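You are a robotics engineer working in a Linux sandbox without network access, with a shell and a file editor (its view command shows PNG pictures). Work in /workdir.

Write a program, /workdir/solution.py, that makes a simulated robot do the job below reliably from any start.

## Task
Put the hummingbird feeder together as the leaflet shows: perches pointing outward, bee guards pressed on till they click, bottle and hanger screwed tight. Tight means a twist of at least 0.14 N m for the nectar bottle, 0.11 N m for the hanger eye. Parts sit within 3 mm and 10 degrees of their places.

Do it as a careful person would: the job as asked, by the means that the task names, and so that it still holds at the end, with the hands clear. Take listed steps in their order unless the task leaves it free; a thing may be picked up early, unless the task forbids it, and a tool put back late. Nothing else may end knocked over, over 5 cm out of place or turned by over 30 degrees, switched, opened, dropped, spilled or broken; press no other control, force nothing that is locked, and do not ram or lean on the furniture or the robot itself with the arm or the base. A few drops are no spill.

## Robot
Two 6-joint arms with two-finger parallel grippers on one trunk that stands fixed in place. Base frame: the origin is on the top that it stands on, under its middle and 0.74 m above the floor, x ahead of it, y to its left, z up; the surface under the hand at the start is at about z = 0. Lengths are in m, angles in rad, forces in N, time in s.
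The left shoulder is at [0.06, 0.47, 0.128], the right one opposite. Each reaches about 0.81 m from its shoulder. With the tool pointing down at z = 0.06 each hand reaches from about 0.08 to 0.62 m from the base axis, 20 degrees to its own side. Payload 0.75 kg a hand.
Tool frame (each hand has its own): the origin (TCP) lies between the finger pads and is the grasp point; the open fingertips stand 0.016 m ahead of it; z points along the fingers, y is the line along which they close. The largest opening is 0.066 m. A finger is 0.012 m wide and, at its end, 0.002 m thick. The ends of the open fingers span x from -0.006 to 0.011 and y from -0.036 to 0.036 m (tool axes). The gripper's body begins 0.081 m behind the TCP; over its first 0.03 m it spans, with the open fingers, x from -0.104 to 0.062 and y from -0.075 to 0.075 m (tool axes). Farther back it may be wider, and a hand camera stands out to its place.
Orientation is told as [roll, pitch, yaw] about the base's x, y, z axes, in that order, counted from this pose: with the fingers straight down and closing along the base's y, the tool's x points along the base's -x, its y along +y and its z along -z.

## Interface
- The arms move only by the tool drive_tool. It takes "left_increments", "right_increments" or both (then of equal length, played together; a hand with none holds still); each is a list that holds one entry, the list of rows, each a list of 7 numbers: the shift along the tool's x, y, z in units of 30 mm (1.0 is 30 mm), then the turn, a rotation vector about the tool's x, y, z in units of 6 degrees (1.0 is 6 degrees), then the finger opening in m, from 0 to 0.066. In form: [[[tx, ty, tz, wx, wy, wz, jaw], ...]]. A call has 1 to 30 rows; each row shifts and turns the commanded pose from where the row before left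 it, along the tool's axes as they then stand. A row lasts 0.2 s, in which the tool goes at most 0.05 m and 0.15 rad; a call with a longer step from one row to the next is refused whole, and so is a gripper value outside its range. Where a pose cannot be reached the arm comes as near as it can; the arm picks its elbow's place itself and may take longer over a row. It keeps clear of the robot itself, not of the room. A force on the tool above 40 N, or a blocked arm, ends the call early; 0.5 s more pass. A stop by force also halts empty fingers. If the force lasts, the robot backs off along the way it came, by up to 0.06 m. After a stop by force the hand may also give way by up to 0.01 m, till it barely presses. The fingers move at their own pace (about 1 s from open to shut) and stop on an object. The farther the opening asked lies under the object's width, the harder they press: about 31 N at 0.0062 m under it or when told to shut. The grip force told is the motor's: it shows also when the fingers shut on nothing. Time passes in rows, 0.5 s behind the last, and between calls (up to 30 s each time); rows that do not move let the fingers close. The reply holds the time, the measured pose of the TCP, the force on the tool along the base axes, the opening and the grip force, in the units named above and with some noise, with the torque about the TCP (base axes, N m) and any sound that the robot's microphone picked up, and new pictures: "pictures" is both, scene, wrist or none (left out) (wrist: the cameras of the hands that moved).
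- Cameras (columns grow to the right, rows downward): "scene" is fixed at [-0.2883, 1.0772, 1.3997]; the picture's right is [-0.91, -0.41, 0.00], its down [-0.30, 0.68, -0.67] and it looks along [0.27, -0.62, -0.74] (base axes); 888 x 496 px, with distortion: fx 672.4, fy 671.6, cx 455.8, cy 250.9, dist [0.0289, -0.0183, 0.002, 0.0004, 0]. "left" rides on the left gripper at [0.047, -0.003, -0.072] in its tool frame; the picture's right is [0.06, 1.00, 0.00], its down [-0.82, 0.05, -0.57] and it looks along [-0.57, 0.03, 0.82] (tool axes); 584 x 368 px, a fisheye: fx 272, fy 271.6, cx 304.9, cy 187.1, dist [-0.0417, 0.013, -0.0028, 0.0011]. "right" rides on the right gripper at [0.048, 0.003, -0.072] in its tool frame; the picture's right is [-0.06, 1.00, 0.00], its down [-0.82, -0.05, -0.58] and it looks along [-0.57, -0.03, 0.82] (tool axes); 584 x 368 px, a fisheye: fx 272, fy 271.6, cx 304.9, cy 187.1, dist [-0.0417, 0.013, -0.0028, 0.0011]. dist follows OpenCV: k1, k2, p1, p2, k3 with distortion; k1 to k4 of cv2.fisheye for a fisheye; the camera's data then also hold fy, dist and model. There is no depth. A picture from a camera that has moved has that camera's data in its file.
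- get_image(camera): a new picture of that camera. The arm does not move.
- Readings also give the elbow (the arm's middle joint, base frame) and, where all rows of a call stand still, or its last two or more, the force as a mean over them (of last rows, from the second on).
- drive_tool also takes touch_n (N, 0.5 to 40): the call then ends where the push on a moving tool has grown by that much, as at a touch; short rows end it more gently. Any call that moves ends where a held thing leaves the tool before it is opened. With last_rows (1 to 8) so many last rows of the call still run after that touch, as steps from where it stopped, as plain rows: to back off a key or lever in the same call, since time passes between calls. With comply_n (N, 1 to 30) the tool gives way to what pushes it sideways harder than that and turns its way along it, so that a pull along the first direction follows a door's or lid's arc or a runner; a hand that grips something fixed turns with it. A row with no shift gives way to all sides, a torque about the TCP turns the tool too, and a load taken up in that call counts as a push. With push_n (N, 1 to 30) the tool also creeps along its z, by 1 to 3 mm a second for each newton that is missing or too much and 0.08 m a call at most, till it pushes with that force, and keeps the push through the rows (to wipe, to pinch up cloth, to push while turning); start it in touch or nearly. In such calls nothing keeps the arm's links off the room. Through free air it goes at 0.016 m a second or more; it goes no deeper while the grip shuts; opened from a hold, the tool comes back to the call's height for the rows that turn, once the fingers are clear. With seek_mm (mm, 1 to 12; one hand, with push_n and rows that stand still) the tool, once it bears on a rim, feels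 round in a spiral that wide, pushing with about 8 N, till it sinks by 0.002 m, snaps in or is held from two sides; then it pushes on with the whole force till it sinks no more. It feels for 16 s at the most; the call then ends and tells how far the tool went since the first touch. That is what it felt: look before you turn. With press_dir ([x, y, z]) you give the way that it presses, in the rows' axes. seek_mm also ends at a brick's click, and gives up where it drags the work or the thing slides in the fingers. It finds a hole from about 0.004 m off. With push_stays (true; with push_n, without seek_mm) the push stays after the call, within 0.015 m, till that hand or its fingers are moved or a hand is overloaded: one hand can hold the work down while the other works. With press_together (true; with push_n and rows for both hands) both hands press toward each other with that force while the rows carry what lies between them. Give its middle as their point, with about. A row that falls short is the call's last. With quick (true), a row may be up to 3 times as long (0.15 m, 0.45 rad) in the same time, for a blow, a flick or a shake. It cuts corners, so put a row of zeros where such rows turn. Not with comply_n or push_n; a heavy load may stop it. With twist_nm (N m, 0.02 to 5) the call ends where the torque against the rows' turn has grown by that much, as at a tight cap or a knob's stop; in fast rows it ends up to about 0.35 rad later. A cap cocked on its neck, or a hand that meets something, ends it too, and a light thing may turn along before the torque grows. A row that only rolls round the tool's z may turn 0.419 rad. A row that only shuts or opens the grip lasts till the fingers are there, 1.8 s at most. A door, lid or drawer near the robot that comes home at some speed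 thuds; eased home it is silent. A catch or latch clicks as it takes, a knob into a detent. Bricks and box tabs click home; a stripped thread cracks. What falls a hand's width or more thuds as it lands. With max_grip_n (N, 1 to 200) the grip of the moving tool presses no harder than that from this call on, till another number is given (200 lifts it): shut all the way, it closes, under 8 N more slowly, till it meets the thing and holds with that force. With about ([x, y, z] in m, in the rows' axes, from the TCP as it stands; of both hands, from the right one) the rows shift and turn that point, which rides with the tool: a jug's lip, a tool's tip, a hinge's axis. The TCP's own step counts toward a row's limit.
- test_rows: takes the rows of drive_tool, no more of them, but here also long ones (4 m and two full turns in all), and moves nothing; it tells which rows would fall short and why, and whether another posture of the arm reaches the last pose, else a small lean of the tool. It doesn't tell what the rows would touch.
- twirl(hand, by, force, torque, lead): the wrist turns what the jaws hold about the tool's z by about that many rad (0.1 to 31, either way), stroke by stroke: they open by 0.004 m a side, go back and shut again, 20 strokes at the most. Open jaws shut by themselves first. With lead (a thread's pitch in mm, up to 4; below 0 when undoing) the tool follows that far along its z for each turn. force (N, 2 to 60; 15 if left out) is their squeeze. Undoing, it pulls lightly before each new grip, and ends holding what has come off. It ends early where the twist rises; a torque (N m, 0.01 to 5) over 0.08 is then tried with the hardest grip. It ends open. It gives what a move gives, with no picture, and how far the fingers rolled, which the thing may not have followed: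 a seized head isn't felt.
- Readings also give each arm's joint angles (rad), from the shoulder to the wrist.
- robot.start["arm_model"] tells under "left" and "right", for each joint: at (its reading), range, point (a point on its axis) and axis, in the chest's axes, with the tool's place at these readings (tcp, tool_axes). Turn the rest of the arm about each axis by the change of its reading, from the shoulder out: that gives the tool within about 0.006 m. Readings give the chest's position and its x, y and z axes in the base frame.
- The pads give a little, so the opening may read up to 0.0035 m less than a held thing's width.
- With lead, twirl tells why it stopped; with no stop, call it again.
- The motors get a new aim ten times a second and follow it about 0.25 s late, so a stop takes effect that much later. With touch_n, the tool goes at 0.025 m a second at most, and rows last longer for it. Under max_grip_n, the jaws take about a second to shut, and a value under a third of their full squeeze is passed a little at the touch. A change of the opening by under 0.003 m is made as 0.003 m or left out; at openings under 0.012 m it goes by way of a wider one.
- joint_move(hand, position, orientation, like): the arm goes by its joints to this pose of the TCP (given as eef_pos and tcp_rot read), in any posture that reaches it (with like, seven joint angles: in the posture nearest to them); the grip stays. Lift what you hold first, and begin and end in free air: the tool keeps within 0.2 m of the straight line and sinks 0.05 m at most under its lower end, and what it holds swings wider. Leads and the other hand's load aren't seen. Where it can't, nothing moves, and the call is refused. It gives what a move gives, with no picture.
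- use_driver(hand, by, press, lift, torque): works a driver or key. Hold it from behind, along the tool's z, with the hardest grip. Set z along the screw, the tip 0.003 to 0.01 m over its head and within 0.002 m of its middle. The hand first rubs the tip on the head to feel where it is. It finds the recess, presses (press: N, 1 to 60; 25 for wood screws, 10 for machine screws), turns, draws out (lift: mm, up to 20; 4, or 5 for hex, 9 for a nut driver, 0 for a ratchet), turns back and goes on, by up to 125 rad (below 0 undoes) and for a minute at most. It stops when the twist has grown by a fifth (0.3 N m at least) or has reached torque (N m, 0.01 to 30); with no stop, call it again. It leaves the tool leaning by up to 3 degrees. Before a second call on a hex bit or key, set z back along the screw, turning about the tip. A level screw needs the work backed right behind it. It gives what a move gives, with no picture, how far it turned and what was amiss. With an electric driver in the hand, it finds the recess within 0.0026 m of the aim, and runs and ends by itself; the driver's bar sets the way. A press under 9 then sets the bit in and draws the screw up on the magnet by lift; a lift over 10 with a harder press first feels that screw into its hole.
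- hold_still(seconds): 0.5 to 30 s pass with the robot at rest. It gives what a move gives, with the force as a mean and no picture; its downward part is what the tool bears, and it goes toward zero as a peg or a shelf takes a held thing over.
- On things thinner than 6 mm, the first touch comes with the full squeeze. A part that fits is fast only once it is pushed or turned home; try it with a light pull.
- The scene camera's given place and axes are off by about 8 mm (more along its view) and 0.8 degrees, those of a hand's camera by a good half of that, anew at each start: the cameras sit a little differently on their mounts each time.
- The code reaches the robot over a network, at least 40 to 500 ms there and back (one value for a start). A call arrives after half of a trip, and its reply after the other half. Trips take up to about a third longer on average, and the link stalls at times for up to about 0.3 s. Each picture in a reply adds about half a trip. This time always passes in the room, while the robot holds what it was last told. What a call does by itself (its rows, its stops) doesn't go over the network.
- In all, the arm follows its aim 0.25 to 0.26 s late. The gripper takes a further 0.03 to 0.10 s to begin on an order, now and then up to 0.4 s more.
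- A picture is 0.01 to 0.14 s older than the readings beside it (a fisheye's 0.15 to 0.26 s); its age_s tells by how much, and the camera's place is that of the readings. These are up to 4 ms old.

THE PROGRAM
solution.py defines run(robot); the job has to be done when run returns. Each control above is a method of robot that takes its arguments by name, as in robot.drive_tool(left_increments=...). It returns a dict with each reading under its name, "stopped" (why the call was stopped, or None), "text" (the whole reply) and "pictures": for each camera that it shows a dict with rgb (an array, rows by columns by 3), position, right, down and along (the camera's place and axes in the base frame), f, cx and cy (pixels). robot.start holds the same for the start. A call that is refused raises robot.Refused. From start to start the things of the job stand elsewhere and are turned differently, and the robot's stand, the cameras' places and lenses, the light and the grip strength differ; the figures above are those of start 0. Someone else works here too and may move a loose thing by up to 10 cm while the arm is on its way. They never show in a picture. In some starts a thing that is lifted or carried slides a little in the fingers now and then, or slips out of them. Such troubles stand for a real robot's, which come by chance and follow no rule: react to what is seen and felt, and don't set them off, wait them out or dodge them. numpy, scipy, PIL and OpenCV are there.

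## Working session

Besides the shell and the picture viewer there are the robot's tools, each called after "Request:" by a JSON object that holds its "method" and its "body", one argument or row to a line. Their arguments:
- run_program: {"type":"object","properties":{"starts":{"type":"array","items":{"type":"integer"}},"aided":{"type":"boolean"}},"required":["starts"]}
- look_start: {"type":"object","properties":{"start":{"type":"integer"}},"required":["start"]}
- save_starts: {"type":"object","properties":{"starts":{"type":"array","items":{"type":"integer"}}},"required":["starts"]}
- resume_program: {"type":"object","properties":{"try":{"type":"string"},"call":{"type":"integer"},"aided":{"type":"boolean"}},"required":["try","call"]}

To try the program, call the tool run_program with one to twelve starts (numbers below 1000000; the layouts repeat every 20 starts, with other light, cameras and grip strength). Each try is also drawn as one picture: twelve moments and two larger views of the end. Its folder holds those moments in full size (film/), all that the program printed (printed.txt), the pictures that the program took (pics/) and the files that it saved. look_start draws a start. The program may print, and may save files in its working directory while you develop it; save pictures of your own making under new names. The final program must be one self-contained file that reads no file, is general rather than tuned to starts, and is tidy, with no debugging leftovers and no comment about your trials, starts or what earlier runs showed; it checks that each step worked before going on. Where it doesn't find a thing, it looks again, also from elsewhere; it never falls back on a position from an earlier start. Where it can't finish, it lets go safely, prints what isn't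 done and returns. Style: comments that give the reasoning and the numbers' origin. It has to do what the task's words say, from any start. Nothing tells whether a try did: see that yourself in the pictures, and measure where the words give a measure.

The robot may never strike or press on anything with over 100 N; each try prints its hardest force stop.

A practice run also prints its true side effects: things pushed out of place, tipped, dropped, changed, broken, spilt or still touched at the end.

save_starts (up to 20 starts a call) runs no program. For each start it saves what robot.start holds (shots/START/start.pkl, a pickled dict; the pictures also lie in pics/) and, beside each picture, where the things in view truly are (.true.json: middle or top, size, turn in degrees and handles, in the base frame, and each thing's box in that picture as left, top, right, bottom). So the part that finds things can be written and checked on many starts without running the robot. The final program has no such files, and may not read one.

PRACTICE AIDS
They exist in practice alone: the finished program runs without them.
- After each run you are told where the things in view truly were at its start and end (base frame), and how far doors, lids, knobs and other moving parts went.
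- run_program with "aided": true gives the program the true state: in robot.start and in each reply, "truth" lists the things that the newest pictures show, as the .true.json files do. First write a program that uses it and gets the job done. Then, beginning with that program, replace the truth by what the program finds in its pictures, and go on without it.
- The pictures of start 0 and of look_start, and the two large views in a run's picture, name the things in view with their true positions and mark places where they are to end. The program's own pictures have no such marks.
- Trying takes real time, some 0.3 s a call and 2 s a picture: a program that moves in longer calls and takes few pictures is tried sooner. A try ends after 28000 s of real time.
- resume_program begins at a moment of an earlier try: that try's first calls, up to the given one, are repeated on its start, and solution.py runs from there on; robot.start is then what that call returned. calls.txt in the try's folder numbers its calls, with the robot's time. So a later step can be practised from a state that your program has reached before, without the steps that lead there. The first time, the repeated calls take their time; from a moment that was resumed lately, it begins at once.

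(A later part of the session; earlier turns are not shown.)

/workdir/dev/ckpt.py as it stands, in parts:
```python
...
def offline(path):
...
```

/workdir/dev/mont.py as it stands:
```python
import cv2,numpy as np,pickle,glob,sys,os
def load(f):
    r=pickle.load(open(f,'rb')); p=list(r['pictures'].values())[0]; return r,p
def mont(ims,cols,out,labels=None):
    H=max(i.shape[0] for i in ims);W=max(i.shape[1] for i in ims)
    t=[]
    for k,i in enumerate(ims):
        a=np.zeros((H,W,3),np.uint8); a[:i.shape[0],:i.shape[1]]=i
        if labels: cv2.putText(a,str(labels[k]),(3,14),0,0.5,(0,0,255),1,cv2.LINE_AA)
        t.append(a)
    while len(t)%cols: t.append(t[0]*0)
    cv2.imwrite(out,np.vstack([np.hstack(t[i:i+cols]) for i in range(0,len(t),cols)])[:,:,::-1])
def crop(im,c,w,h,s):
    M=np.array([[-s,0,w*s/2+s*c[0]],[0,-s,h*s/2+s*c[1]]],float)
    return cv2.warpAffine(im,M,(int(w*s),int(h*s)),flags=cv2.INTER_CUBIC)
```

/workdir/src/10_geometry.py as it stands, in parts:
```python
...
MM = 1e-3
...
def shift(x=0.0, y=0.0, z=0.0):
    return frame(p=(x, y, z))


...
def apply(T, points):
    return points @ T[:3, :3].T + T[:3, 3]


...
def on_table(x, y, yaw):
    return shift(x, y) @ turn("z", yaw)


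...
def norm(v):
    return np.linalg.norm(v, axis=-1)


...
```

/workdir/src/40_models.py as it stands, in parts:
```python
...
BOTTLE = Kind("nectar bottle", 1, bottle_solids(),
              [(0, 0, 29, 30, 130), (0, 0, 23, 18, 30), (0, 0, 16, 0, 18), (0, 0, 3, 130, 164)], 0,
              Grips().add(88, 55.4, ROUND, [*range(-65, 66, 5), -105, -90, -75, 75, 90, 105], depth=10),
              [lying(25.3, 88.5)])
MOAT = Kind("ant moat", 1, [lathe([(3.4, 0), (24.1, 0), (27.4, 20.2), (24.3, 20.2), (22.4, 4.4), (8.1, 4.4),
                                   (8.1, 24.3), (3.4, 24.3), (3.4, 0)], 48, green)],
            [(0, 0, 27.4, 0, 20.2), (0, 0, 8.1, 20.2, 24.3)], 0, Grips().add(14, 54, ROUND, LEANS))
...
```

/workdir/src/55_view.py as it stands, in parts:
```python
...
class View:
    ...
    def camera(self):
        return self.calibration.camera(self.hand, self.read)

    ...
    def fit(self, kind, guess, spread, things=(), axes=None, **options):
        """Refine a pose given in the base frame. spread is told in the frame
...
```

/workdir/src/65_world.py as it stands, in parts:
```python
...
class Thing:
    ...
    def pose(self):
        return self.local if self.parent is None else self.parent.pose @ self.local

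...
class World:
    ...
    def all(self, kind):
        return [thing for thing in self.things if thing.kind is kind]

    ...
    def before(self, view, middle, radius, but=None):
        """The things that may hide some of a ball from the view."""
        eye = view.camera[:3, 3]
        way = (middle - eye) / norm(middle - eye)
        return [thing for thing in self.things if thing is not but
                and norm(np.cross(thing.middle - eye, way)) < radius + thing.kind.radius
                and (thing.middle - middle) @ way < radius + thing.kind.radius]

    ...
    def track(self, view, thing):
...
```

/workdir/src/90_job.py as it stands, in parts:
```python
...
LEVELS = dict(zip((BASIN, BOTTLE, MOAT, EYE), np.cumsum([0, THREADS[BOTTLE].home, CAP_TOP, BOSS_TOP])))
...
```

```bash
cd /workdir && sed -n 225,262p runs/034_start61/log.txt | cut -c1-170; echo; sed -n 190,285p runs/034_start72/log.txt | grep -v "at grip\|  grip\|held" | cut -c1-170; sed -n 378,410p runs/034_start72/log.txt | cut -c1-200
```

```text
  down [-0.578  0.148  6.926] [-0.4, -0.7, 2.6]
  down [-0.68  -0.917  0.547] [-0.3, -1.8, 5.1]
  see basin share 0.98 0.88 n 91 tries 1 z 0.6 tilt [ 2. -0.] d [-0.6 -0.2  0.6] 79
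  seated perch share 0.77 0.67 n 113 [-0.257  0.256  0.507] [-0.2  8.2  0. ] 80
SAVED s393_add_perch 976.9
STEP add_perch 976.9
hover perch left cost 0.2 q [ 0.5   0.49  1.42 -0.    1.23  1.08] True 81
  at grip share 0.96 off [ 0.499 -1.607  0.696] lag [-0.556  1.058  0.272] z -1.6 82
  grip 0.0129 28.0
  held bare stays 0.74 -> 0.98 share 0.98 0.67 n 177   d [-0.   0.4  0.1] [-0.3 -0.1  0.4] TRUE d [ 8. -4.  2.] tilt 0/1 83
  held stays 0.91 TRUE d [ 6. -1.  1.] tilt 1/0
  see basin share 0.97 0.83 n 28 tries 1 z 0.5 tilt [-0.  1.] d [-0.1 -0.1 -0.1] 84
  line up [ 2.145 -2.042 30.001]
  held stays 0.90 TRUE d [ 7. -2.  2.] tilt 1/0
  see basin share 1.00 0.80 n 34 tries 1 z -0.8 tilt [1. 3.] d [-0.2  0.7 -1.3] 85
  line up [ 1.128  0.596 19.293]
  held stays 0.91 TRUE d [ 6. -1.  1.] tilt 0/0
  see basin share 1.00 0.83 n 37 tries 1 z 0.0 tilt [-0.  2.] d [-0.1 -0.3  0.8] 86
  line up [-0.281 -0.225 16.342]
  down [ 0.278 -0.801  7.36 ] [1.6, -0.7, 2.5]
  down [ 0.332 -1.088 -0.192] [0.4, -0.1, 5.1]
  see basin share 0.98 0.89 n 90 tries 1 z 0.1 tilt [0. 3.] d [ 0.6 -0.2  0.1] 87
  seated perch share 0.73 0.85 n 99 [-0.854  0.236  1.285] [ 0.5  1.1 -0.1] 88
SAVED s416_add_perch 1031.4
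STEP add_perch 1031.4
hover perch left cost 4.3 q [0.73 0.98 0.54 0.   1.63 1.98] True 89
TROUBLE no way to take the perch 1037.8
SAVED t418 1037.8
review left True [207.292 -16.088   0.787] 90
  seated perch share 0.92 0.94 n 59 [-1.166  0.298  0.161] [ 0.4  1.  -0.1] 91
  seated perch share 0.81 0.85 n 55 [-0.6   -0.326 -0.136] [0.5 0.6 0.8] 92
  seated perch share 1.00 0.85 n 65 [-0.5   -0.485 -0.458] [-0.2  0.8 -0.1] 93
STEP add_perch 1043.5
hover perch left cost 1.9 q [0.61 0.84 0.85 0.34 1.37 1.8 ] True 94
  at grip share 0.96 off [-0.801  0.714  1.048] lag [-0.092 -0.5    1.443] z -1.2 95
  grip 0.0129 28.6
  held bare stays 0.17 -> 0.88 share 0.90 0.74 n 98   d [-1.   0.3 -0.1] [-0.  -0.5 -0.7] TRUE d [ 7. -5.  3.] tilt 1/2 96
  held bare stays 0.88 -> 0.99 share 0.99 0.76 n 107   d [-0.5 -0.   0.6] [-0.3 -0.7 -0. ] TRUE d [ 8. -4.  3.] tilt 1/1 97

  line up [ 0.312 -0.463 12.609]
  down [ 0.239 -0.245  0.101] [1.5, 3.8, 2.3]
  down [ 0.239 -0.256 -1.225] [-0.4, -3.1, 2.3]
  press 6 [ 0.344  0.126 -0.776] [1.9, 4.9, 11.1]
   text: 937.1 heard: snap
  press 11 [ 0.274 -0.145 -2.37 ] [1.1, 0.3, 14.8]
  see basin share 0.94 0.79 n 217 tries 1 z -0.6 tilt [-0. -2.] d [ 1.5 -2.1  0.2] 68
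SAVED s370_add_guard 944.5
STEP add_perch 944.5
hover perch left cost 0.2 q [ 0.05 -0.    2.14 -0.    1.    0.1 ] True 69
  see basin share 0.97 0.75 n 37 tries 1 z 0.7 tilt [-2. -1.] d [ 1.4 -0.5  1.3] 72
  line up [ 0.796  0.683 28.593]
  see basin share 0.95 0.79 n 39 tries 1 z -0.2 tilt [-2.  0.] d [-0.5  0.3 -0.9] 73
  line up [-0.971 -0.181 18.963]
  see basin share 0.97 0.76 n 36 tries 1 z -0.1 tilt [-3.  2.] d [-0.1  0.2  0.1] 74
  line up [ 0.851 -0.553 18.683]
  see basin share 0.97 0.80 n 36 tries 1 z 0.4 tilt [-2. -1.] d [ 0.4 -0.5  0.5] 75
  line up [ 0.618  0.505 19.092]
  down [-0.752  0.199  7.275] [0.2, -1.4, 2.4]
  down [-0.925 -0.382  0.415] [-0.5, -1.2, 7.7]
  see basin share 0.99 0.84 n 96 tries 1 z 0.2 tilt [-2.  2.] d [-0.7  0.3 -0.1] 76
  seated perch share 0.77 0.83 n 108 [-0.966  0.187  0.52 ] [-0.4  0.7  0. ] 77
SAVED s403_add_perch 1026.6
STEP add_perch 1026.6
hover perch left cost 3.0 q [ 0.35 -0.48  2.62 -0.18  1.07  2.01] True 78
TROUBLE no way to take the perch 1037.5
SAVED t405 1037.5
review left True [208.91  -16.531   0.749] 79
  seated perch share 0.76 0.97 n 52 [-0.642  0.146 -0.439] [0.7 0.3 0.5] 80
STEP add_perch 1048.7
hover perch left cost 1.1 q [ 0.42 -0.14  2.31  0.    0.98 -0.27] True 81
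  see basin share 0.97 0.59 n 145 tries 1 z 0.6 tilt [-5. -2.] d [-0.8 -0.3  0.6] 84
  line up [-0.787 -0.602 27.95 ]
  see basin share 0.87 0.68 n 136 tries 1 z -0.6 tilt [-9. -0.] d [-0.2  0.9 -1.2] 85
  line up [-0.594 -0.904 18.992]
  see basin share 0.90 0.63 n 142 tries 1 z 0.5 tilt [-9. -0.] d [ 0.9 -0.5  1.1] 86
  line up [-0.002 -0.519 17.904]
  down [-0.436 -0.475  6.521] [0.7, -1.8, 3.1]
  down [-0.079 -1.144  0.576] [0.2, -0.5, 5.5]
  see basin share 0.96 0.49 n 121 tries 1 z 1.0 tilt [-5. -1.] d [-1.1 -0.9  0.5] 87
  seated perch share 0.95 0.93 n 113 [-0.224 -0.197 -0.571] [0.1 0.1 0.3] 88
SAVED s431_add_perch 1110.0
STEP add_perch 1110.0
hover perch left cost 0.3 q [ 1.42  0.15  1.95 -0.    1.04  0.91] True 89
  see basin share 0.94 0.79 n 31 tries 1 z 0.2 tilt [-0. -2.] d [ 1.7 -0.4 -0.8] 92
  line up [ 3.745 -3.586 33.364]
  see basin share 0.95 0.85 n 40 tries 1 z -0.0 tilt [0. 2.] d [-0.6  0.3 -0.2] 93
  line up [-1.459  0.602 18.985]
  see basin share 0.97 0.78 n 39 tries 1 z 0.3 tilt [ 1. -0.] d [0.  0.1 0.3] 94
  line up [-0.433  0.171 18.175]
  down [-0.015 -0.328  7.408] [1.8, -3.7, 2.5]
  down [ 0.543 -1.169  0.078] [1.8, -5.5, 5.6]
  see basin share 1.00 0.86 n 110 tries 1 z -0.3 tilt [-1. -1.] d [ 0.1 -0.8 -0.5] 95
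  seated perch share 0.76 0.90 n 112 [-0.838  0.232  0.738] [-0.7  1.4 -0.2] 96
SAVED s456_add_perch 1177.8
STEP add_perch 1177.8
hover perch left cost 3.2 q [ 0.36 -0.5   2.62 -0.18  1.09  2.01] True 97
TROUBLE no way to take the perch 1187.8
SAVED t458 1187.8
review left True [208.47  -17.687   1.315] 98
  seated perch share 0.98 0.87 n 64 [-0.779 -0.979 -0.385] [-1.   0.6 -0.5] 99
  seated perch share 0.86 0.72 n 56 [-0.882  0.44  -0.754] [-1.5  0.8 -0.9] 100
  seated perch share 0.92 0.88 n 61 [-1.032  0.404 -0.56 ] [0.7 1.3 0.1] 101
STEP add_perch 1198.6
hover perch left cost 4.9 q [ 0.13 -0.38  2.52  0.02  1.17  0.11] True 102
hover perch left cost 3.9 q [ 0.57 -0.39  2.59 -0.32  1.15 -0.84] True 103
  put [-0.545 -0.978  0.891]
  left at True [-0.915 -1.351  0.542] 108
hover perch left cost 1.1 q [ 0.05 -0.03  2.19 -0.09  1.14  2.71] True 109
SAVED s638_add_moat 1633.4
STEP add_eye 1633.4
hover hanger eye right cost 9.9 q [ 1.76 -0.22  2.62 -1.1   0.68 -1.21] True 138
  at grip share 0.93 off [ 0.691 -0.638 -0.681] lag [ 0.732 -0.838 -0.525] z -0.2 139
  grip 0.0325 32.9
  held bare stays 0.15 -> 0.94 share 0.90 0.18 n 113   d [ 1.  -0.1  0. ] [ 0.6  0.6 -2.8] TRUE d [-4.  1. -0.] tilt 101/101 140
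  held bare stays 0.91 -> 0.91 share 0.90 0.35 n 112   d [-0.1 -0.  -0. ] [0.1 0.1 0. ] TRUE d [-4.  2.  0.] tilt 1/0 141
  put [ 0.012 -0.943 -0.32 ]
  left at True [-0.899 -1.021 -0.502] 142
hover hanger eye right cost 0.4 q [ 1.3  -0.03  2.19  0.    0.99 -0.19] True 143
  at grip share 0.92 off [ 1.069 -0.316 -0.574] lag [0.104 1.014 0.377] z 0.3 144
  at grip share 0.90 off [-1.194  0.57  -0.353] lag [ 0.494 -1.324 -0.532] z 0.1 145
  at grip share 0.89 off [0.942 0.229 0.667] lag [0.21  0.234 0.174] z -0.4 146
  grip 0.0194 33.2
  held bare stays 0.40 -> 0.85 share 0.82 0.71 n 82   d [-0.3  0.3 -0.5] [ 0.  -0.5  0.3] TRUE d [-4.  2.  1.] tilt 0/1 147
  held stays 0.85 TRUE d [-4.  0.  0.] tilt 1/0
  see ant moat share 0.34 0.23 n 27 tries 6 z 161.9 tilt [1. 0.] d [-0.8  3.2 -1.3] 148
TROUBLE the ant moat is not where it was 1732.6
SAVED t675 1732.6
  held bare stays 0.88 -> 0.90 share 0.88 0.58 n 90   d [ 0.3  0.1 -0.6] [ 0.2 -0.4  0.5] TRUE d [-6.  2. -1.] tilt 1/0 149
  put [1.567 0.798 1.555]
  left at True [1.618 0.834 0.426] 150
review right True [205.425 -21.21    0.277] 151
  seated perch share 0.67 0.71 n 31 [-0.599  0.162 -0.76 ] [2.6 0.3 0.2] 152
  seated perch share 0.88 0.90 n 49 [-0.569 -0.17  -0.105] [-1.4  1.8 -0.1] 153
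  seated ant moat share 0.99 0.94 n 80 [-1.406  1.52  -1.501] [ 0.3 -0.3 -2.5] 154
STEP add_eye 1764.3
hover hanger eye right cost 0.9 q [ 0.91  0.55  1.32 -0.    1.28  0.9 ] True 155
  at grip share 0.89 off [ 0.202  1.274 -2.093] lag [-0.267 -1.379 -1.445] z -0.1 156
  at grip share 0.92 off [ 0.014 -0.136  0.363] lag [0.735 0.178 0.349] z -0.1 157
  grip 0.0196 31.5
  held bare stays 0.80 -> 0.92 share 0.90 0.64 n 92   d [-0.3  0.1  0.4] [-0.3  1.5  0.2] TRUE d [-5.  1.  0.] tilt 1/2 158
  held stays 0.85 TRUE d [-3.  1.  1.] tilt 2/1
```

```bash
cd /workdir && cat dev/sm.py; ls runs/034_start72 | grep -i "148\|_147" ; python3 - <<'E'
import cv2,glob,numpy as np
ims=[]
for r,n in (('72',148),('60',97),('51',79),('66',None)):
    if n is None: continue
    f=glob.glob(f'/workdir/runs/034_start{r}/**/{n:03d}_*.jpg',recursive=True)+glob.glob(f'/workdir/runs/034_start{r}/**/*{n:03d}*.jpg',recursive=True)
    print(f[:2])
E
sed -n 25,45p runs/034_start66/log.txt | cut -c1-200
```

```text
import sys,glob,cv2,numpy as np
exec(open('/workdir/dev/mont.py').read())
# sm.py run scale cols crop(x0,y0,x1,y1|-) numbers...
run,sc,cols,cr=sys.argv[1],float(sys.argv[2]),int(sys.argv[3]),sys.argv[4]
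ims=[];lab=[]
for n in sys.argv[5:]:
    r=run
    if ':' in n: r,n=n.split(':')
    f=glob.glob(f'/workdir/runs/{r}/snaps/{int(n):03d}_*')[0]; im=cv2.imread(f)[...,::-1]
    if cr!='-': x0,y0,x1,y1=map(int,cr.split(',')); im=im[y0:y1,x0:x1]
    ims.append(cv2.resize(im,None,fx=sc,fy=sc,interpolation=cv2.INTER_AREA if sc<1 else cv2.INTER_CUBIC)); lab.append(r[-6:]+' '+f.split('/')[-1][:-4])
mont(ims,cols,'/workdir/pics/a.png',lab)
['/workdir/runs/034_start72/snaps/148_see.jpg', '/workdir/runs/034_start72/snaps/148_see.jpg']
['/workdir/runs/034_start60/snaps/097_hover.jpg', '/workdir/runs/034_start60/snaps/097_hover.jpg']
['/workdir/runs/034_start51/snaps/079_seated.jpg', '/workdir/runs/034_start51/snaps/079_seated.jpg']
STEP set_up_basin 234.5
site [ 0.21 -0.01] ['ant moat']
hover ant moat right cost 0.4 q [ 1.17  0.23  1.8  -0.    1.11 -0.14] True 1
  at grip share 0.89 off [ 0.062 -0.213 -0.975] lag [ 0.156 -0.479 -1.314] z 0.1 2
  grip 0.0522 27.1
  held bare stays 0.47 -> 0.84 share 0.83 0.90 n 145   d [-0.3 -0.4 -0.2] [-0.1 -0.1  0.6] TRUE d [-2.  2. -0.] tilt 0/0 3
  held bare stays 0.82 -> 0.82 share 0.82 0.93 n 144   d [-0. -0.  0.] [ 0.  -0.   0.1] TRUE d [-0.  2.  0.] tilt 0/0 4
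  put [-0.233  1.282  0.819]
  left at True [0.121 1.11  0.253] 5
hover basin left cost 0.2 q [ 1.03  0.45  1.37 -0.    1.32 -0.23] False 6
hover basin left cost 0.0 q [ 1.03  0.45  1.37 -0.    1.32 -0.23] False 7
hover basin left cost 0.0 q [ 1.03  0.45  1.37 -0.    1.32 -0.23] False 8
hover basin left cost 0.0 q [ 1.03  0.45  1.37 -0.    1.32 -0.23] False 9
hover basin left cost 0.0 q [ 1.03  0.45  1.37 -0.    1.32 -0.23] False 10
TROUBLE the basin cannot be made out 299.6
SAVED t113 299.6
review left True [314.09  148.711  -0.999] 11
STEP set_up_basin 305.3
site [ 0.21 -0.01] []
hover basin left cost 0.2 q [ 0.91  0.24  1.7  -0.    1.2  -1.65] True 12
  at grip share 0.96 off [ 0.901 -0.728 -0.275] lag [-0.612 -0.159 -0.846] z -0.4 13
```

```bash
cd /workdir && python3 dev/sm.py 034_start72 1 2 - 148 034_start60:97 034_start51:79 034_start66:6 && python3 -c "
import cv2; print(cv2.imread('/workdir/pics/a.png').shape)"
```

```text
(1472, 2336, 3)
```

```bash
cd /workdir && cat src/65_world.py
```

```text
# ---------------------------------------------------------------------------
# The map of the table.
# ---------------------------------------------------------------------------

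# The robot's mast and its arms' feet as cylinders (x, y, radius, bottom, top).
ROBOT = np.array([(0, 0, 0.055, -1, 2)] + [(*SHOULDER[hand][:2], radius, -1, top) for hand in HANDS
                                           for radius, top in ((0.102, 0.012), (0.078, 0.085), (0.065, 0.18))])
# The table in cells of 1 cm, as far as the arms reach.
CELLS = np.stack(np.meshgrid(np.arange(0, 0.8, 0.01), np.arange(-0.66, 0.661, 0.01), [0.0],
                             indexing="ij"), -1)[:, :, 0]
LEAFLET_SLOPE = 60 * DEG        # it leans back a little more than this


def corner(a, b):
    """The distance from a solid that lies behind two faces at right angles,
    given the distances in front of each; below 0 inside."""
    return np.hypot(np.maximum(a, 0), np.maximum(b, 0)) + np.minimum(np.maximum(a, b), 0)


def gaps(cylinders, points):
    """Each point's distance from the nearest upright cylinder."""
    out = norm(points[..., None, :2] - cylinders[:, :2]) - cylinders[:, 2]
    over = np.maximum(cylinders[:, 3] - points[..., None, 2], points[..., None, 2] - cylinders[:, 4])
    return corner(out, over).min(-1)


def like(kind, pose, other):
    """Of the poses in which the kind looks the same, the one nearest to other."""
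    spin = heading(inv(pose) @ other)
    return pose @ turn("z", np.round(spin / kind.period) * kind.period if kind.period else spin)


class Thing:
    """A part that lies on the table, or rides on a parent: a hand or the basin."""

    def __init__(self, kind, pose):
        self.kind, self.parent, self.local = kind, None, pose
        self.view, self.range = None, np.inf    # the view it was measured in, and from how far
        self.fast = False                       # pressed or screwed home
        self.wedged = False                     # a perch, too high on its peg
        self.doubts = 0                         # views in a row that did not show it on its seat

    @property
    def pose(self):
        return self.local if self.parent is None else self.parent.pose @ self.local

    @property
    def middle(self):
        return apply(self.pose, self.kind.middle)

    @property
    def rest(self):
        """The number of the kind's rest that it lies in."""
        return int(np.argmax([rest[2, :3] @ self.pose[2, :3] if self.kind.period else
                              -abs(rest[2, 2] - self.pose[2, 2]) for rest in self.kind.rests]))

    @property
    def levelled(self):
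        """The pose without the errors in height and tilt."""
        rest = self.kind.rests[self.rest]
        flat = self.pose @ inv(rest)
        if abs(rest[2, 2]) < 0.9:
            return on_table(*flat[:2, 3], np.arctan2(*self.pose[1::-1, 2])) @ rest
        return on_table(*flat[:2, 3], heading(flat)) @ rest

    def attach(self, parent, pose):
        self.parent, self.local = parent, pose if parent is None else inv(parent.pose) @ pose


class World:
    def __init__(self, arms):
        self.arms, self.things = arms, []
        self.basin = None
        self.lost_at = None     # where a thing was last missed
        self.bare, self.paper, self.seen = np.zeros((3, *CELLS.shape[:2]), bool)
        self.leaflet = np.array([[0.0], [9.0]])     # y and x of points along its foot

    def all(self, kind):
        return [thing for thing in self.things if thing.kind is kind]

    def loose(self, kind):
        return [thing for thing in self.all(kind) if thing.parent is None]

    def mounted(self, kind):
        return [thing for thing in self.all(kind) if isinstance(thing.parent, Thing)]

    def before(self, view, middle, radius, but=None):
        """The things that may hide some of a ball from the view."""
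        eye = view.camera[:3, 3]
        way = (middle - eye) / norm(middle - eye)
        return [thing for thing in self.things if thing is not but
                and norm(np.cross(thing.middle - eye, way)) < radius + thing.kind.radius
                and (thing.middle - middle) @ way < radius + thing.kind.radius]

    def update(self, view):
        """Follow the known things in a picture, and look for those missing."""
        for thing in [thing for thing in self.things if thing.parent is None]:
            self.track(view, thing)
        for kind in KINDS:
            # A perch that lies against the basin would make one red patch with it.
            but = [basin for basin in self.all(BASIN) if kind is PERCH and basin.view is view]
            for blob in view.blobs(kind, but) if len(self.all(kind)) < kind.count else ():
                self.discover(view, kind, blob)
        cells = CELLS.reshape(-1, 3)
        distance = norm(CELLS - view.camera[:3, 3])
        shown = view.sees(cells).reshape(distance.shape) & (distance < 0.5)
        self.seen |= shown & (distance < 0.36)
        pixels = view.pixels(CELLS)
        self.bare |= shown & view.picture.pick(view.picture.mask(wood), pixels)
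        self.paper |= shown & view.picture.pick(view.picture.mask(white), pixels)
        # The leaflet is the large white patch at the back where no view has shown wood.
        _, labels, stats, _ = cv2.connectedComponentsWithStats(cv2.morphologyEx(
            (self.paper & ~self.bare & (CELLS[..., 0] > 0.45)).astype(np.uint8), cv2.MORPH_OPEN, np.ones((2, 2))))
        sheet = (labels > 0) & (stats[labels, cv2.CC_STAT_WIDTH] > 17)
        foot = np.where(sheet, CELLS[..., 0] - 0.005, 9).min(0)
        front = foot < foot.min() + 0.08
        self.leaflet = np.array([CELLS[0, front, 1], minimum_filter1d(foot[front], 7)])

    def leaflet_gap(self, points):
        (x, y, z), (along, foot) = np.moveaxis(points, -1, 0), self.leaflet
        # Its ends are known to a cell.
        return corner((np.interp(y, along, foot) - x) * np.sin(LEAFLET_SLOPE) + z * np.cos(LEAFLET_SLOPE),
                      np.maximum(along[0] - y, y - along[-1]) - 0.01)

    def track(self, view, thing):
        kind, distance = thing.kind, norm(thing.middle - view.camera[:3, 3])
        others = self.before(view, thing.middle, kind.radius, thing)
        if distance > 0.4 or view.sees(apply(thing.pose, kind.cloud[::3]), others).mean() < (0.15 if kind is BASIN else 0.4):
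            return
        fit = view.fit(kind, thing.levelled, kind.spread, others, reaches=(6, 4, 3, 2, 2))
        if fit.share < 0.8:
            reach = min(kind.spread[0] * view.picture.focal[0] / distance, 16)
            fits = [view.fit(kind, thing.levelled, kind.spread, others, reaches=np.geomspace(reach, 2, 7))]
            fits += self.seek_basin(view) if kind is BASIN else [
                view.locate(kind, blob, kind.rests, kind.spread, others)
                for blob in view.blobs(kind) if self.owner(view, kind, blob) is thing]
            fit = max([fit] + [f for f in fits if f and f.count > 0.5 * fit.count], key=lambda f: f.share + 0.1 * (f is fit))
        if fit.count > (50 if kind is BASIN else 12) and fit.share > kind.share:
            if distance < 1.3 * thing.range or norm(apply(fit.place, kind.middle) - thing.middle) > 0.01:
                thing.local, thing.view, thing.range = like(kind, fit.place, thing.pose), view, distance
        elif distance < 1.3 * thing.range and self.colouring(view, thing) < 0.15:
            log("gone", kind.name, thing.middle)  #D
            self.forget(thing)

    def colouring(self, view, thing):
        """The share of a thing's place that has its colour; nan if that is not in plain view."""
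        points, main = apply(thing.pose, thing.kind.cloud), thing.kind.cloud_solid == 0
        shown = view.sees(points, self.before(view, thing.middle, thing.kind.radius, thing))
        if min(shown.mean(), shown[main].mean()) < 0.6:
            return np.nan
        return view.picture.pick(view.picture.mask(thing.kind.colour), view.pixels(points[shown & main])).mean()

    def seek_basin(self, view):
        """Fits of the basin, with all that it carries, where the table looks reddest."""
        basin, before, fits = self.basin, self.basin.local, []
        pixels = view.pixels(CELLS + [0, 0, 0.022])
        redness = uniform_filter(1.0 * (view.picture.pick(view.picture.mask(red), pixels) & view.picture.inside(pixels)), 11)
        reddest = CELLS[redness > redness.max() - 0.04].mean(0)
        for spot, yaw in itertools.product((before[:3, 3], reddest), range(-40, 50, 10)):
            if norm(spot - before[:3, 3]) < 0.16:
                basin.local = on_table(*spot[:2], heading(before) + yaw * DEG)
                others = self.before(view, basin.middle, BASIN.radius, basin)
                fits.append(view.fit(BASIN, basin.local, BASIN.spread, others, reaches=(12, 8, 5, 3, 2, 2)))
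        basin.local = before
        return fits

    def follow_spin(self, view):
        """The round basin shows little of how far a twist has spun it; the perches do."""
        def redness(pose):
            points = np.concatenate([apply(pose @ spoke @ shift(PEG, 0, TAB_TOP) @ HANGING[0], PERCH.cloud[::4])
                                     for spoke in SPOKES])
            pixels = view.pixels(points[view.sees(points, [self.basin] + self.mounted(BOTTLE))])
            return sum(sign * view.picture.pick(view.picture.mask(colour), pixels).sum()
                       for colour, sign in ((red, 1), (wood, -2)))

        self.basin.local = max((self.basin.local @ turn("z", yaw * DEG) for yaw in range(-45, 45)), key=redness)

    def forget(self, thing):
        """Take a thing off the map. The basin cannot get far, and stays on it."""
        self.lost_at = thing.middle * [1, 1, 0]
        if thing is self.basin:
            thing.attach(None, thing.levelled)
            thing.range = np.inf
        elif thing in self.things:
            self.things.remove(thing)
            for rider in [other for other in self.things if other.parent is thing]:
                self.forget(rider)

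    def complete(self):
        return len(self.things) == sum(kind.count for kind in KINDS)

    def owner(self, view, kind, blob):
        """The known thing of that colour that a blob belongs to, if any."""
        def off(thing):
            # A thing of the same kind may have been moved a little.
            if thing.kind is kind:
                return norm(np.cross(thing.middle - eye, ray)) - kind.radius - 12 * MM
            return norm(np.cross(apply(thing.pose, thing.kind.cloud) - eye, ray)).min() - 8 * MM

        eye, ray = view.camera[:3, 3], view.camera[:3, :3] @ view.picture.rays(blob[0])
        return min((thing for thing in self.things if kind.colour in thing.kind.mesh.colours and off(thing) < 0),
                   key=off, default=None)

    def discover(self, view, kind, blob):
        spot = view.ground(blob[0], 0.01)
        if (len(self.all(kind)) >= kind.count or self.owner(view, kind, blob)
                or norm(spot - view.camera[:3, 3]) > 0.45):
            return
        others = self.before(view, spot, kind.radius)
        fit = view.locate(kind, blob, kind.rests, kind.spread, others)
        if fit and fit.count > 14 and fit.share > kind.share + 0.08:
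            thing = Thing(kind, fit.place)
            if all(norm(thing.middle - other.middle) > kind.radius for other in self.all(kind)):
                self.basin = thing if kind is BASIN else self.basin
                thing.view, thing.range = view, norm(thing.middle - view.camera[:3, 3])
                self.things.append(thing)

    def clearance(self, arm, balls, ignore=(), floor=0.0, spare=0.0, berth=0.0, alone=False):
        """The least gap between balls and their surroundings, with that much more to spare
        round the loose things and that berth beside the feeder. alone: the other arm will make way."""
        points, radii = balls[:, :3], balls[:, 3]
        found = [points[:, 2] - floor, gaps(ROBOT, points), self.leaflet_gap(points)]
        for thing in self.things:
            if thing not in ignore and thing.parent is not arm:
                pose = thing.pose
                loose = thing.parent is None and thing.kind is not BASIN
                if norm(points - apply(pose, thing.kind.middle)).min() < thing.kind.radius + berth + 0.09:
                    hull = thing.kind.hull + [0, 0, berth * (not loose), 0, 0]
                    found.append(gaps(hull, apply(inv(pose), points)) - spare * loose)
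        other = self.arms[1 - self.arms.index(arm)]
        if not alone and norm(points - other.pose[:3, 3]).min() < 0.35:
            others = arm_balls(other.hand, other.q, finger_balls(other.opening)[::4])
            found.append((norm(points[:, None] - others[:, :3]) - others[:, 3]).min(1) - 0.01)
        return (np.min(found, 0) - radii).min()
```

```bash
cd /workdir && python3 dev/sm.py 034_start72 0.6 2 - 148 034_start60:97 034_start51:79 034_start66:6
```

```text
(no output)
```

View /workdir/pics/a.png

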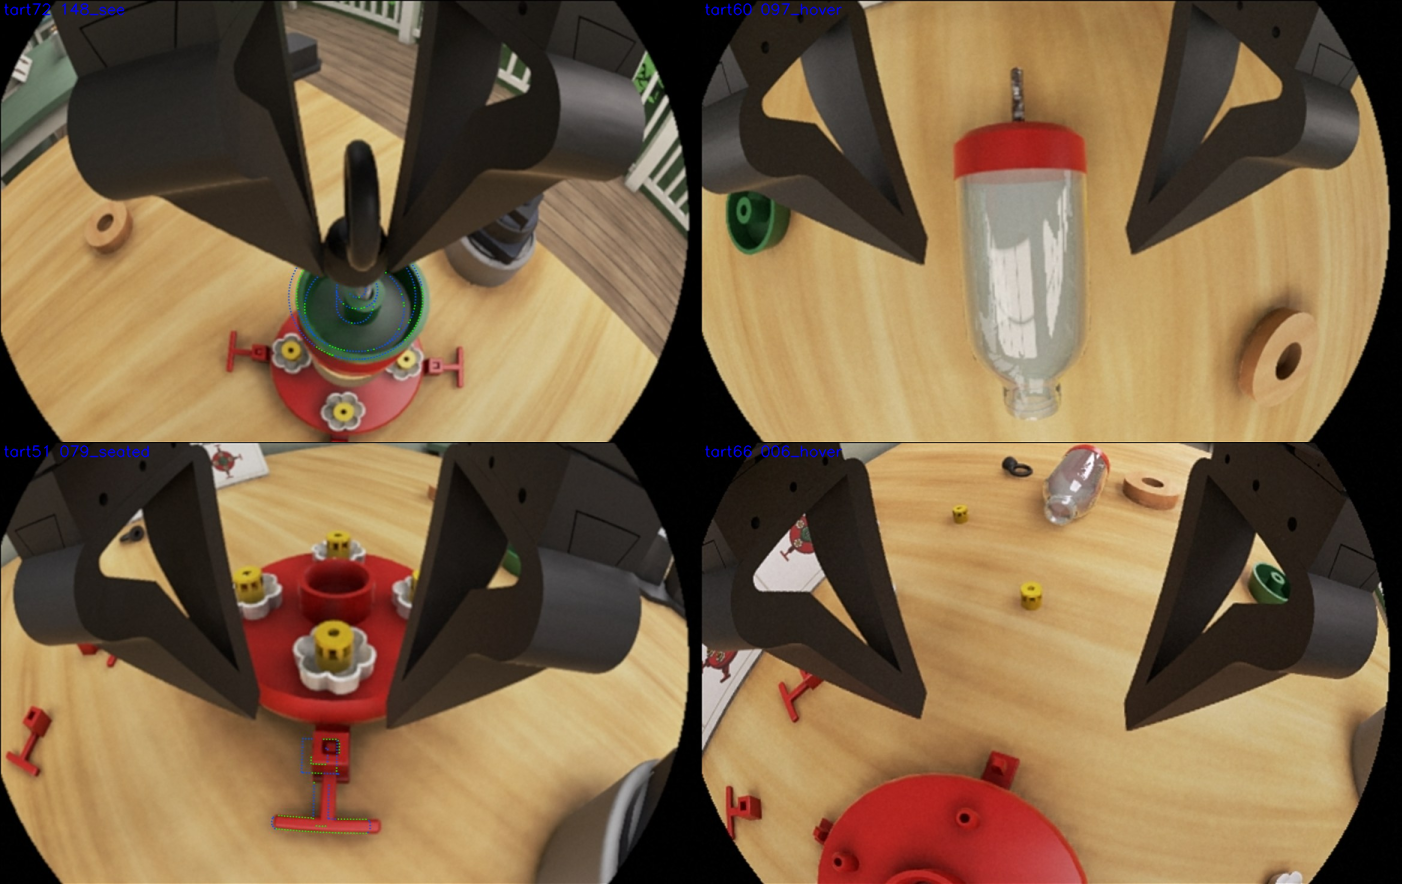

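```bash
cd /workdir && cat dev/ckpt.py dev/log.py; cat src/55_view.py
```

```text
import traceback
def save(s, name, say=True):
    T = s.world.things
    state = dict(site=getattr(s, "site", None), errors=s.calibration.errors, seat=s.calibration.seat, places=s.calibration.places, views=s.calibration.views,
                 things=[(t.kind.name, t.parent.hand if isinstance(t.parent, Arm) else (T.index(t.parent) if t.parent in T else None), t.local, t.fast) for t in T], world=(s.world.bare, s.world.paper, s.world.leaflet),
                 arms=[dict(jaw=a.jaw, goal=a.goal, aim=a.aim, way=a.way, bias=a.bias, push=a.push) for a in s.arms], calls=CALLS[0],
                 flags=dict(surveyed=s.surveyed, ready=s.ready, inspected=s.inspected, attempt=s.attempt + name.startswith("t"), height=s.height), lost=s.world.lost_at,
                 running={k.name: v for k, v in s.running.items()},
                 replies=[{k: v for k, v in a.reply.items() if k != "pictures"} for a in s.arms])
    if LAST:
        v = LAST[0]; state["view"] = dict(hand=v.hand, read=v.read, picture={k: x for k, x in v.picture.__dict__.items() if k != "masks"} | dict(rgb=v.picture.rgb.astype(np.float16)), opening=v.opening)
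    pickle.dump(state, open(name + ".pkl", "wb"))
    log("SAVED", name, now(s))
    if say: print(name, "t=", max(a.reply["time_s"] for a in s.arms), end="; ")
def restore(robot, path):
    D = pickle.load(open(path, "rb"))
    s = Assembler.__new__(Assembler); s.robot = robot; s.site = D["site"]; s.attempt = 0; s.berth = 0.0; s.presses = 0; s.height = 0.075; s.last = np.array([.3, 0, 0])
    c = s.calibration = Calibration.__new__(Calibration); c.errors, c.seat, c.places, c.views = D["errors"], D["seat"], D["places"], D["views"]
    s.arms = [Arm(robot, h, c) for h in HANDS]
    for a, d in zip(s.arms, D["arms"]): a.__dict__.update(d)
    w = s.world = World(s.arms); w.bare, w.paper, w.leaflet = D["world"]
    if w.leaflet.ndim == 1: k = w.leaflet < w.leaflet.min() + .08; w.leaflet = np.array([CELLS[0, k, 1][2:-2], w.leaflet[k][2:-2]])
    kinds = {k.name: k for k in KINDS}
    w.things = [Thing(kinds[t[0]], t[2]) for t in D["things"]]
    for t, (n, p, T, *fast) in zip(w.things, D["things"]):
        t.fast = fast[0] if fast else True
        if p in HANDS: t.parent = s.arms[HANDS.index(p)]; t.parent.held = t
        elif p is True: t.parent = w.all(BASIN)[0]
        elif p is not None and p is not False: t.parent = w.things[p]
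    if "flags" not in D:
        for t in w.things: t.fast = t.parent is not None
    s.__dict__.update(D.get("flags", dict(surveyed=True, ready=True, inspected=False))); w.lost_at = D.get("lost")
    s.running = {k: D.get("running", {}).get(k.name, []) for k in THREADS}
    w.basin = (w.all(BASIN) or [None])[0]
    CALLS[0] = D["calls"]
    return s
def offline(path):
    D = pickle.load(open(path, "rb"))
    class R: pass
    r = R(); r.start = {}
    if "replies" in D:
        for h, rep in zip(HANDS, D["replies"]): r.start.update({k: v for k, v in rep.items() if k.startswith(h)})
    else:
        for h, a in zip(HANDS, D["arms"]): r.start.update({h + "_joint angles": np.insert(a["goal"] - D["errors"][h][:6], 2, 0), h + "_opening": a["jaw"], h + "_grip_force": 0})
    s = restore(r, path)
    if "view" in D:
        v = s.view = View.__new__(View); d = D["view"]; v.hand, v.read, v.calibration, v.opening, v.fingers = d["hand"], d["read"], s.calibration, d["opening"], fingers_mesh(d["opening"])
        v.picture = Picture.__new__(Picture); v.picture.__dict__.update(d["picture"], masks={}); v.picture.rgb = v.picture.rgb.astype(np.float32)
    return s


import pickle, os, time
np.set_printoptions(precision=3, suppress=True, linewidth=220)
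LOG = open("log.txt", "a") if os.getcwd() != "/workdir" else None
CALLS = [0]
def log(*a, end="\n"):
    print(*a, end=end, file=LOG, flush=True)
def now(s): return max(a.reply["time_s"] for a in s.arms)
def extra_text(reply):
    keys = ("time_s", "left_", "right_", "chest", "left joints", "right joints")
    return " | ".join(l for l in reply["text"].split("\n") if not l.startswith(keys))[:400]
def count_call(arm, control):
    CALLS[0] += 1
    t = extra_text(arm.reply)
    T = arm.reply.get("truth") or []
    for x in T:
        old = [o for o in PREV if o["name"] == x["name"]]
        if len(old) == sum(o["name"] == x["name"] for o in T) and "centre" in x and not (arm.held and arm.held.kind.name in x["name"]):
            o = min(old, key=lambda o: norm(np.array(o["centre"]) - x["centre"]))
            if norm(np.array(o["centre"]) - x["centre"]) > 0.005 and "pictures" not in arm.reply.get("text", "") and not arm.reply.get("pictures"):
                log("   JUMP call", CALLS[0], now_of(arm), x["name"], o["centre"], o["yaw"], o.get("tilt"), "->", x["centre"], x["yaw"], x.get("tilt"))
    PREV[:] = T
    if t and "picture" not in t[:12]: log("   text:", now_of(arm), t)
def snap(name, view, fits=()):
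    pic = view.picture; M = np.array([[-2, 0, 584 * 2], [0, -2, 368 * 2]], float)
    im = cv2.warpAffine(pic.rgb.clip(0, 255).astype(np.uint8), M, (584 * 2, 368 * 2), flags=cv2.INTER_CUBIC)
    for f in fits:
        if hasattr(f, "line"):
            for p, g in zip(f.line["pixels"] @ M[:, :2].T + M[:, 2], f.good):
                cv2.circle(im, (int(p[0] * 16), int(p[1] * 16)), 11, (0, 255, 0) if g else (0, 80, 255), -1, cv2.LINE_AA, 4)
    SNAPS[0] += 1; LAST[:] = [view]
    os.makedirs("snaps", exist_ok=True)
    if view.picture.rgb is not None: cv2.imwrite(f"snaps/{SNAPS[0]:03d}_{name.replace(' ', '')}.jpg", im[..., ::-1], [1, 88])
    return SNAPS[0]
SNAPS = [0]; PREV = []
def now_of(arm): return arm.reply["time_s"]
LAST = []
def tr(arm, name):
    return " ".join("(%.0f %.0f %.0f %.0f)" % (*np.array(t["centre"]) * 1e3, t["yaw"]) for t in arm.reply.get("truth", []) if name in t["name"])

def truth_of(arm, thing, pose):
    m = apply(pose, thing.kind.middle); T = [t for t in arm.reply.get("truth", []) if thing.kind.name in t["name"]]
    if not T: return ""
    t = min(T, key=lambda t: norm(np.array(t["centre"]) - m))
    return "TRUE d %s tilt %.0f/%.0f" % (((np.array(t["centre"]) - m) * 1e3).round(), t["tilt"], np.degrees(np.arccos(min(pose[2, 2], 1))))
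TROUBLES = []

def dump(tag, view, **more):
    with open("dumps.pkl", "ab") as f:
        pickle.dump(dict(tag=tag, call=CALLS[0], snap=SNAPS[0], hand=view.hand, read=view.read, opening=view.opening, errors=dict(view.calibration.errors), seat=view.calibration.seat, **more), f)


# ---------------------------------------------------------------------------
# Finding things in a picture.
# ---------------------------------------------------------------------------

# How far a guess may be off before the calibration, when the camera may be
# turned by 6 degrees.
UNCALIBRATED = np.r_[[20 * MM] * 3, 0.1, 0.1, 0.3]


class View:
    """A picture with the readings that belong to it."""

    def __init__(self, arm, data):
        self.hand, self.calibration = arm.hand, arm.calibration
        self.picture, self.read, self.fingers = Picture(data), arm.read, fingers_mesh(arm.opening)
        self.opening = arm.opening  #D

    @property
    def camera(self):
        return self.calibration.camera(self.hand, self.read)

    @property
    def tool(self):
        return forward(self.hand, self.read + self.calibration.zeros(self.hand))

    def pixels(self, points):
        return self.picture.project(apply(inv(self.camera), points))

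    def ground(self, pixels, height):
        """Where the rays through these pixels meet that height."""
        camera = self.camera
        rays = self.picture.rays(pixels) @ camera[:3, :3].T
        return camera[:3, 3] + rays * ((height - camera[2, 3]) / np.minimum(rays[..., 2:], -0.05))

    def covers(self, things):
        """The fingers and these things as meshes in the camera frame."""
        to_camera = inv(self.camera)
        return ([(self.fingers, inv(self.calibration.mount(self.hand)))]
                + [(thing.kind.mesh, to_camera @ thing.pose) for thing in things])

    def sees(self, points, things=()):
        """Which points are in the picture and not hidden by fingers or things."""
        local = apply(inv(self.camera), points)
        seen = self.picture.inside(self.picture.project(local)) & (local[:, 2] > 0.02)
        for mesh, pose in self.covers(things):
            distance = norm(local[seen])
            seen[seen] = mesh.depth(pose, local[seen] / distance[:, None]) > distance
        return seen

    def fit(self, kind, guess, spread, things=(), axes=None, **options):
        """Refine a pose given in the base frame. spread is told in the frame
        axes, or else along the base's axes and about the thing's middle."""
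        axes = frame(p=apply(guess, kind.middle)) if axes is None else axes
        fit = Fit(kind.mesh, self.picture, inv(self.camera) @ guess, spread, self.covers(things),
                  axes=inv(guess) @ axes, **options)
        fit.place = self.camera @ fit.pose
        return fit

    def traced(self, kind, pose):
        """The share of a kind's contour at that pose that lies on edges of
        any colour: glare can take the colour away, but not the edge."""
        line = kind.mesh.outline(self.picture, inv(self.camera) @ pose, self.covers([]))
        if line["outer"].sum() < 8:
            return 0.0
        offset, strength, _, _ = self.picture.edges(line["pixels"][line["outer"]], line["normals"][line["outer"]], 2.5)
        return ((np.abs(offset) < 0.9) & (strength > np.maximum(5, 0.3 * strength[:, :1]))).any(1).mean()

    def agreement(self, kind, pixels):
        """Which of the kind's cloud points, seen at these pixels, have its colours."""
        agrees = np.zeros(pixels.shape[:-1], bool)
        for k, colour in enumerate(kind.mesh.colours):
            own = kind.cloud_solid == k
            agrees[..., own] = self.picture.pick(self.picture.mask(colour), pixels[..., own, :])
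        return agrees

    def blobs(self, kind, but=()):
        """The boxes (middle, size) of patches that have the kind's colour and lie
        on the wood, unlike those printed on the leaflet; but for these things."""
        mask = self.picture.mask(shade if kind is BLOCK else kind.colour).astype(np.uint8)
        known = np.zeros_like(mask)
        for thing in but:
            for face in self.pixels(apply(thing.pose, thing.kind.mesh.vertices))[thing.kind.mesh.faces]:
                cv2.fillConvexPoly(known, face.round().astype(np.int32), 1)
        _, _, stats, _ = cv2.connectedComponentsWithStats(mask * (1 - cv2.dilate(known, np.ones((5, 5)))))
        for label, (left, top, width, height, area) in enumerate(stats):
            size = np.array([width, height])
            middle = (left, top) + (size - 1) / 2
            spot = self.ground(middle, 0.01)
            if label == 0 or area < 25 or not (-0.05 < spot[0] < 0.75 and abs(spot[1]) < 0.75):
                continue
            rim = middle + (size / 2 + 4) * [(np.cos(a), np.sin(a)) for a in np.arange(24) * np.pi / 12] * 1.2
            if self.picture.pick(self.picture.mask(wood), rim).mean() > 0.4:
                yield middle, size

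    def locate(self, kind, blob, rests, spread, things=()):
        """The best fit of the kind to a blob, or None: each rest is tried at
        every yaw with its box on the blob's, and the best few are refined."""
        middle, size = blob
        shown = np.array([colour is kind.colour for colour in kind.mesh.colours])[kind.cloud_solid]
        if kind is BLOCK:
            shown = (norm(kind.cloud[:, :2]) < 20 * MM) & (kind.cloud[:, 2] > 17 * MM)
        guesses = []
        for rest in rests:
            height = apply(rest, kind.cloud[shown])[:, 2].mean()
            spot = self.ground(middle, height)
            period = kind.period if abs(rest[2, 2]) > 0.99 else 2 * np.pi
            poses = np.array([on_table(*spot[:2], yaw) @ rest for yaw in np.arange(0, period + 1e-3, 7.5 * DEG)])
            for _ in range(3):
                pixels = self.pixels(kind.cloud @ poses[:, :3, :3].transpose(0, 2, 1) + poses[:, None, :3, 3])
                low, high = pixels[:, shown].min(1), pixels[:, shown].max(1)
                poses[:, :3, 3] += spot - self.ground((low + high) / 2, height)
            off = (np.abs(high - low - size) / (size + 6)).max(1)
            score = np.where(off < 0.3, self.agreement(kind, pixels).mean(1) - off, -1)
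            guesses += [(poses[k], 0.1 * (rest is rests[0])) for k in np.argsort(-score)[:2] if score[k] > 0.3]
        reach = np.clip(size.max() / 8, 3, 10)
        fits = {self.fit(kind, guess, spread, things, reaches=np.geomspace(reach, 2, 5)): usual for guess, usual in guesses}
        return max(fits, key=lambda fit: fit.share + fit.inner / 2 + fits[fit], default=None)
```

```bash
cd /workdir && cat dev/lib.py && cat > dev/t28.py <<'E'
exec(open('/workdir/dev/lib.py').read())
a=offline('/workdir/runs/034_start60/s438_add_perch.pkl'); b=offline('/workdir/runs/034_start60/t452.pkl')
t=a.world.all(BOTTLE)[0]; v=b.view
print(t.middle, norm(t.middle-v.camera[:3,3]))
f=v.fit(BOTTLE,t.levelled,BOTTLE.spread,[],reaches=(6,4,3,2,2)); print(f.share,f.count,BOTTLE.share)
a.world.track(v,t); print(t.view is v, t.middle)
# moat
c=offline('/workdir/runs/034_start72/t675.pkl'); m=c.world.all(MOAT)[0]; v=c.view
shape=MOAT.close; pose=m.pose; print(pose[:3,3], LEVELS[MOAT])
others=c.world.before(v,apply(pose,shape.middle),shape.radius,m)
for dx in range(-9,10,3):
  row=[]
  for dy in range(-9,10,3):
    g=on_table(pose[0,3]+dx*MM,pose[1,3]+dy*MM,0)@shift(z=LEVELS[MOAT])
    f=v.fit(shape,g,np.r_[4*MM,4*MM,.25*MM,.01,.01,.001],others,reaches=(10,7,5,3,2,2))
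    row.append('%.2f(%+.0f,%+.0f)'%(f.share,*(f.place[:2,3]-pose[:2,3])*1e3))
  print(dx,*row)
E
python3 dev/t28.py; grep -n "ant moat" runs/034_start72/log.txt | sed -n 1,14p | cut -c1-160
```

```text
import glob,pickle,sys,os,time
for _f in sorted(glob.glob('/workdir/src/[1-9]*.py')): exec(compile(open(_f).read(),_f,'exec'))
exec(open('/workdir/dev/log.py').read()); exec(open('/workdir/dev/mont.py').read())
np.set_printoptions(precision=2,suppress=True,linewidth=200)
def draw(pic,items,c=None,w=584,h=368,sc=2):
    c=(292,184) if c is None else c
    M=np.array([[-sc,0,w*sc/2+sc*c[0]],[0,-sc,h*sc/2+sc*c[1]]],float)
    im=cv2.warpAffine(pic.rgb.clip(0,255).astype(np.uint8),M,(int(w*sc),int(h*sc)),flags=cv2.INTER_CUBIC)
    for uv,col in items:
        for p in uv@M[:,:2].T+M[:,2]: cv2.circle(im,(int(p[0]*16),int(p[1]*16)),11,col,-1,cv2.LINE_AA,4)
    return im
def drawfit(pic,f,w=200,h=160,sc=2):
    uv=f.line['pixels']; return draw(pic,[(uv[f.good],(0,255,0)),(uv[~f.good],(0,80,255))],(uv.max(0)+uv.min(0))/2,w,h,sc)
exec(open('/workdir/dev/ckpt.py').read())
[ 0.45 -0.27  0.03] 0.1398382020948846
0.4812286689419795 141 0.47
True [ 0.45 -0.27  0.02]
[ 0.21 -0.03  0.16] 0.162
-9 0.07(-8,-5) 0.12(-8,-3) 0.17(-7,+1) 0.21(-7,+3) 0.19(-7,+3) 0.19(-6,+6) 0.27(-5,+8)
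-6 0.08(-6,-6) 0.13(-6,-3) 0.14(-5,+1) 0.25(-3,+3) 0.19(-4,+3) 0.94(-2,+6) 0.94(-2,+6)
-3 0.09(-3,-11) 0.18(-2,+2) 0.27(-2,+3) 0.25(-3,+3) 0.93(-2,+6) 0.93(-2,+6) 0.93(-2,+6)
0 0.09(-3,-11) 0.27(-2,+3) 0.31(-1,+3) 0.32(-1,+3) 0.32(-1,+3) 0.93(-2,+6) 0.93(-2,+6)
3 0.18(+7,-11) 0.03(-2,-4) 0.31(-1,+3) 0.31(-1,+3) 0.27(+0,+4) 0.28(+1,+5) 0.94(-2,+6)
6 0.17(+7,-11) 0.17(+7,-11) 0.32(-1,+3) 0.31(-1,+3) 0.26(+1,+4) 0.28(+1,+5) 0.28(+1,+5)
9 0.17(+8,-11) 0.17(+8,-10) 0.06(+12,-6) 0.94(-2,+6) 0.28(+1,+5) 0.28(+1,+5) 0.16(+2,+6)
366:hover ant moat right cost 0.1 q [ 0.76  0.5   1.37  0.    1.27 -1.07] True 133
377:  see ant moat share 0.89 0.91 n 139 tries 1 z 161.8 tilt [ 5. -8.] d [-0.4 -0.3  0.3] 137
394:  see ant moat share 0.34 0.23 n 27 tries 6 z 161.9 tilt [1. 0.] d [-0.8  3.2 -1.3] 148
395:TROUBLE the ant moat is not where it was 1732.6
403:  seated ant moat share 0.99 0.94 n 80 [-1.406  1.52  -1.501] [ 0.3 -0.3 -2.5] 154
411:  see ant moat share 0.83 0.87 n 77 tries 1 z 161.9 tilt [ 0. -4.] d [-0.5  2.4  0.1] 159
414:  see ant moat share 0.72 0.89 n 68 tries 6 z 161.6 tilt [ 0. -7.] d [ 0.1 -0.5 -0.3] 160
417:  see ant moat share 0.73 0.90 n 70 tries 6 z 161.8 tilt [-3. -7.] d [-0.1  0.4  0.2] 161
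488:   JUMP call 847 2130.2 ant moat [0.193, -0.025, 0.174] 2.0 0 -> [0.198, -0.025, 0.174] 2.0 0
```

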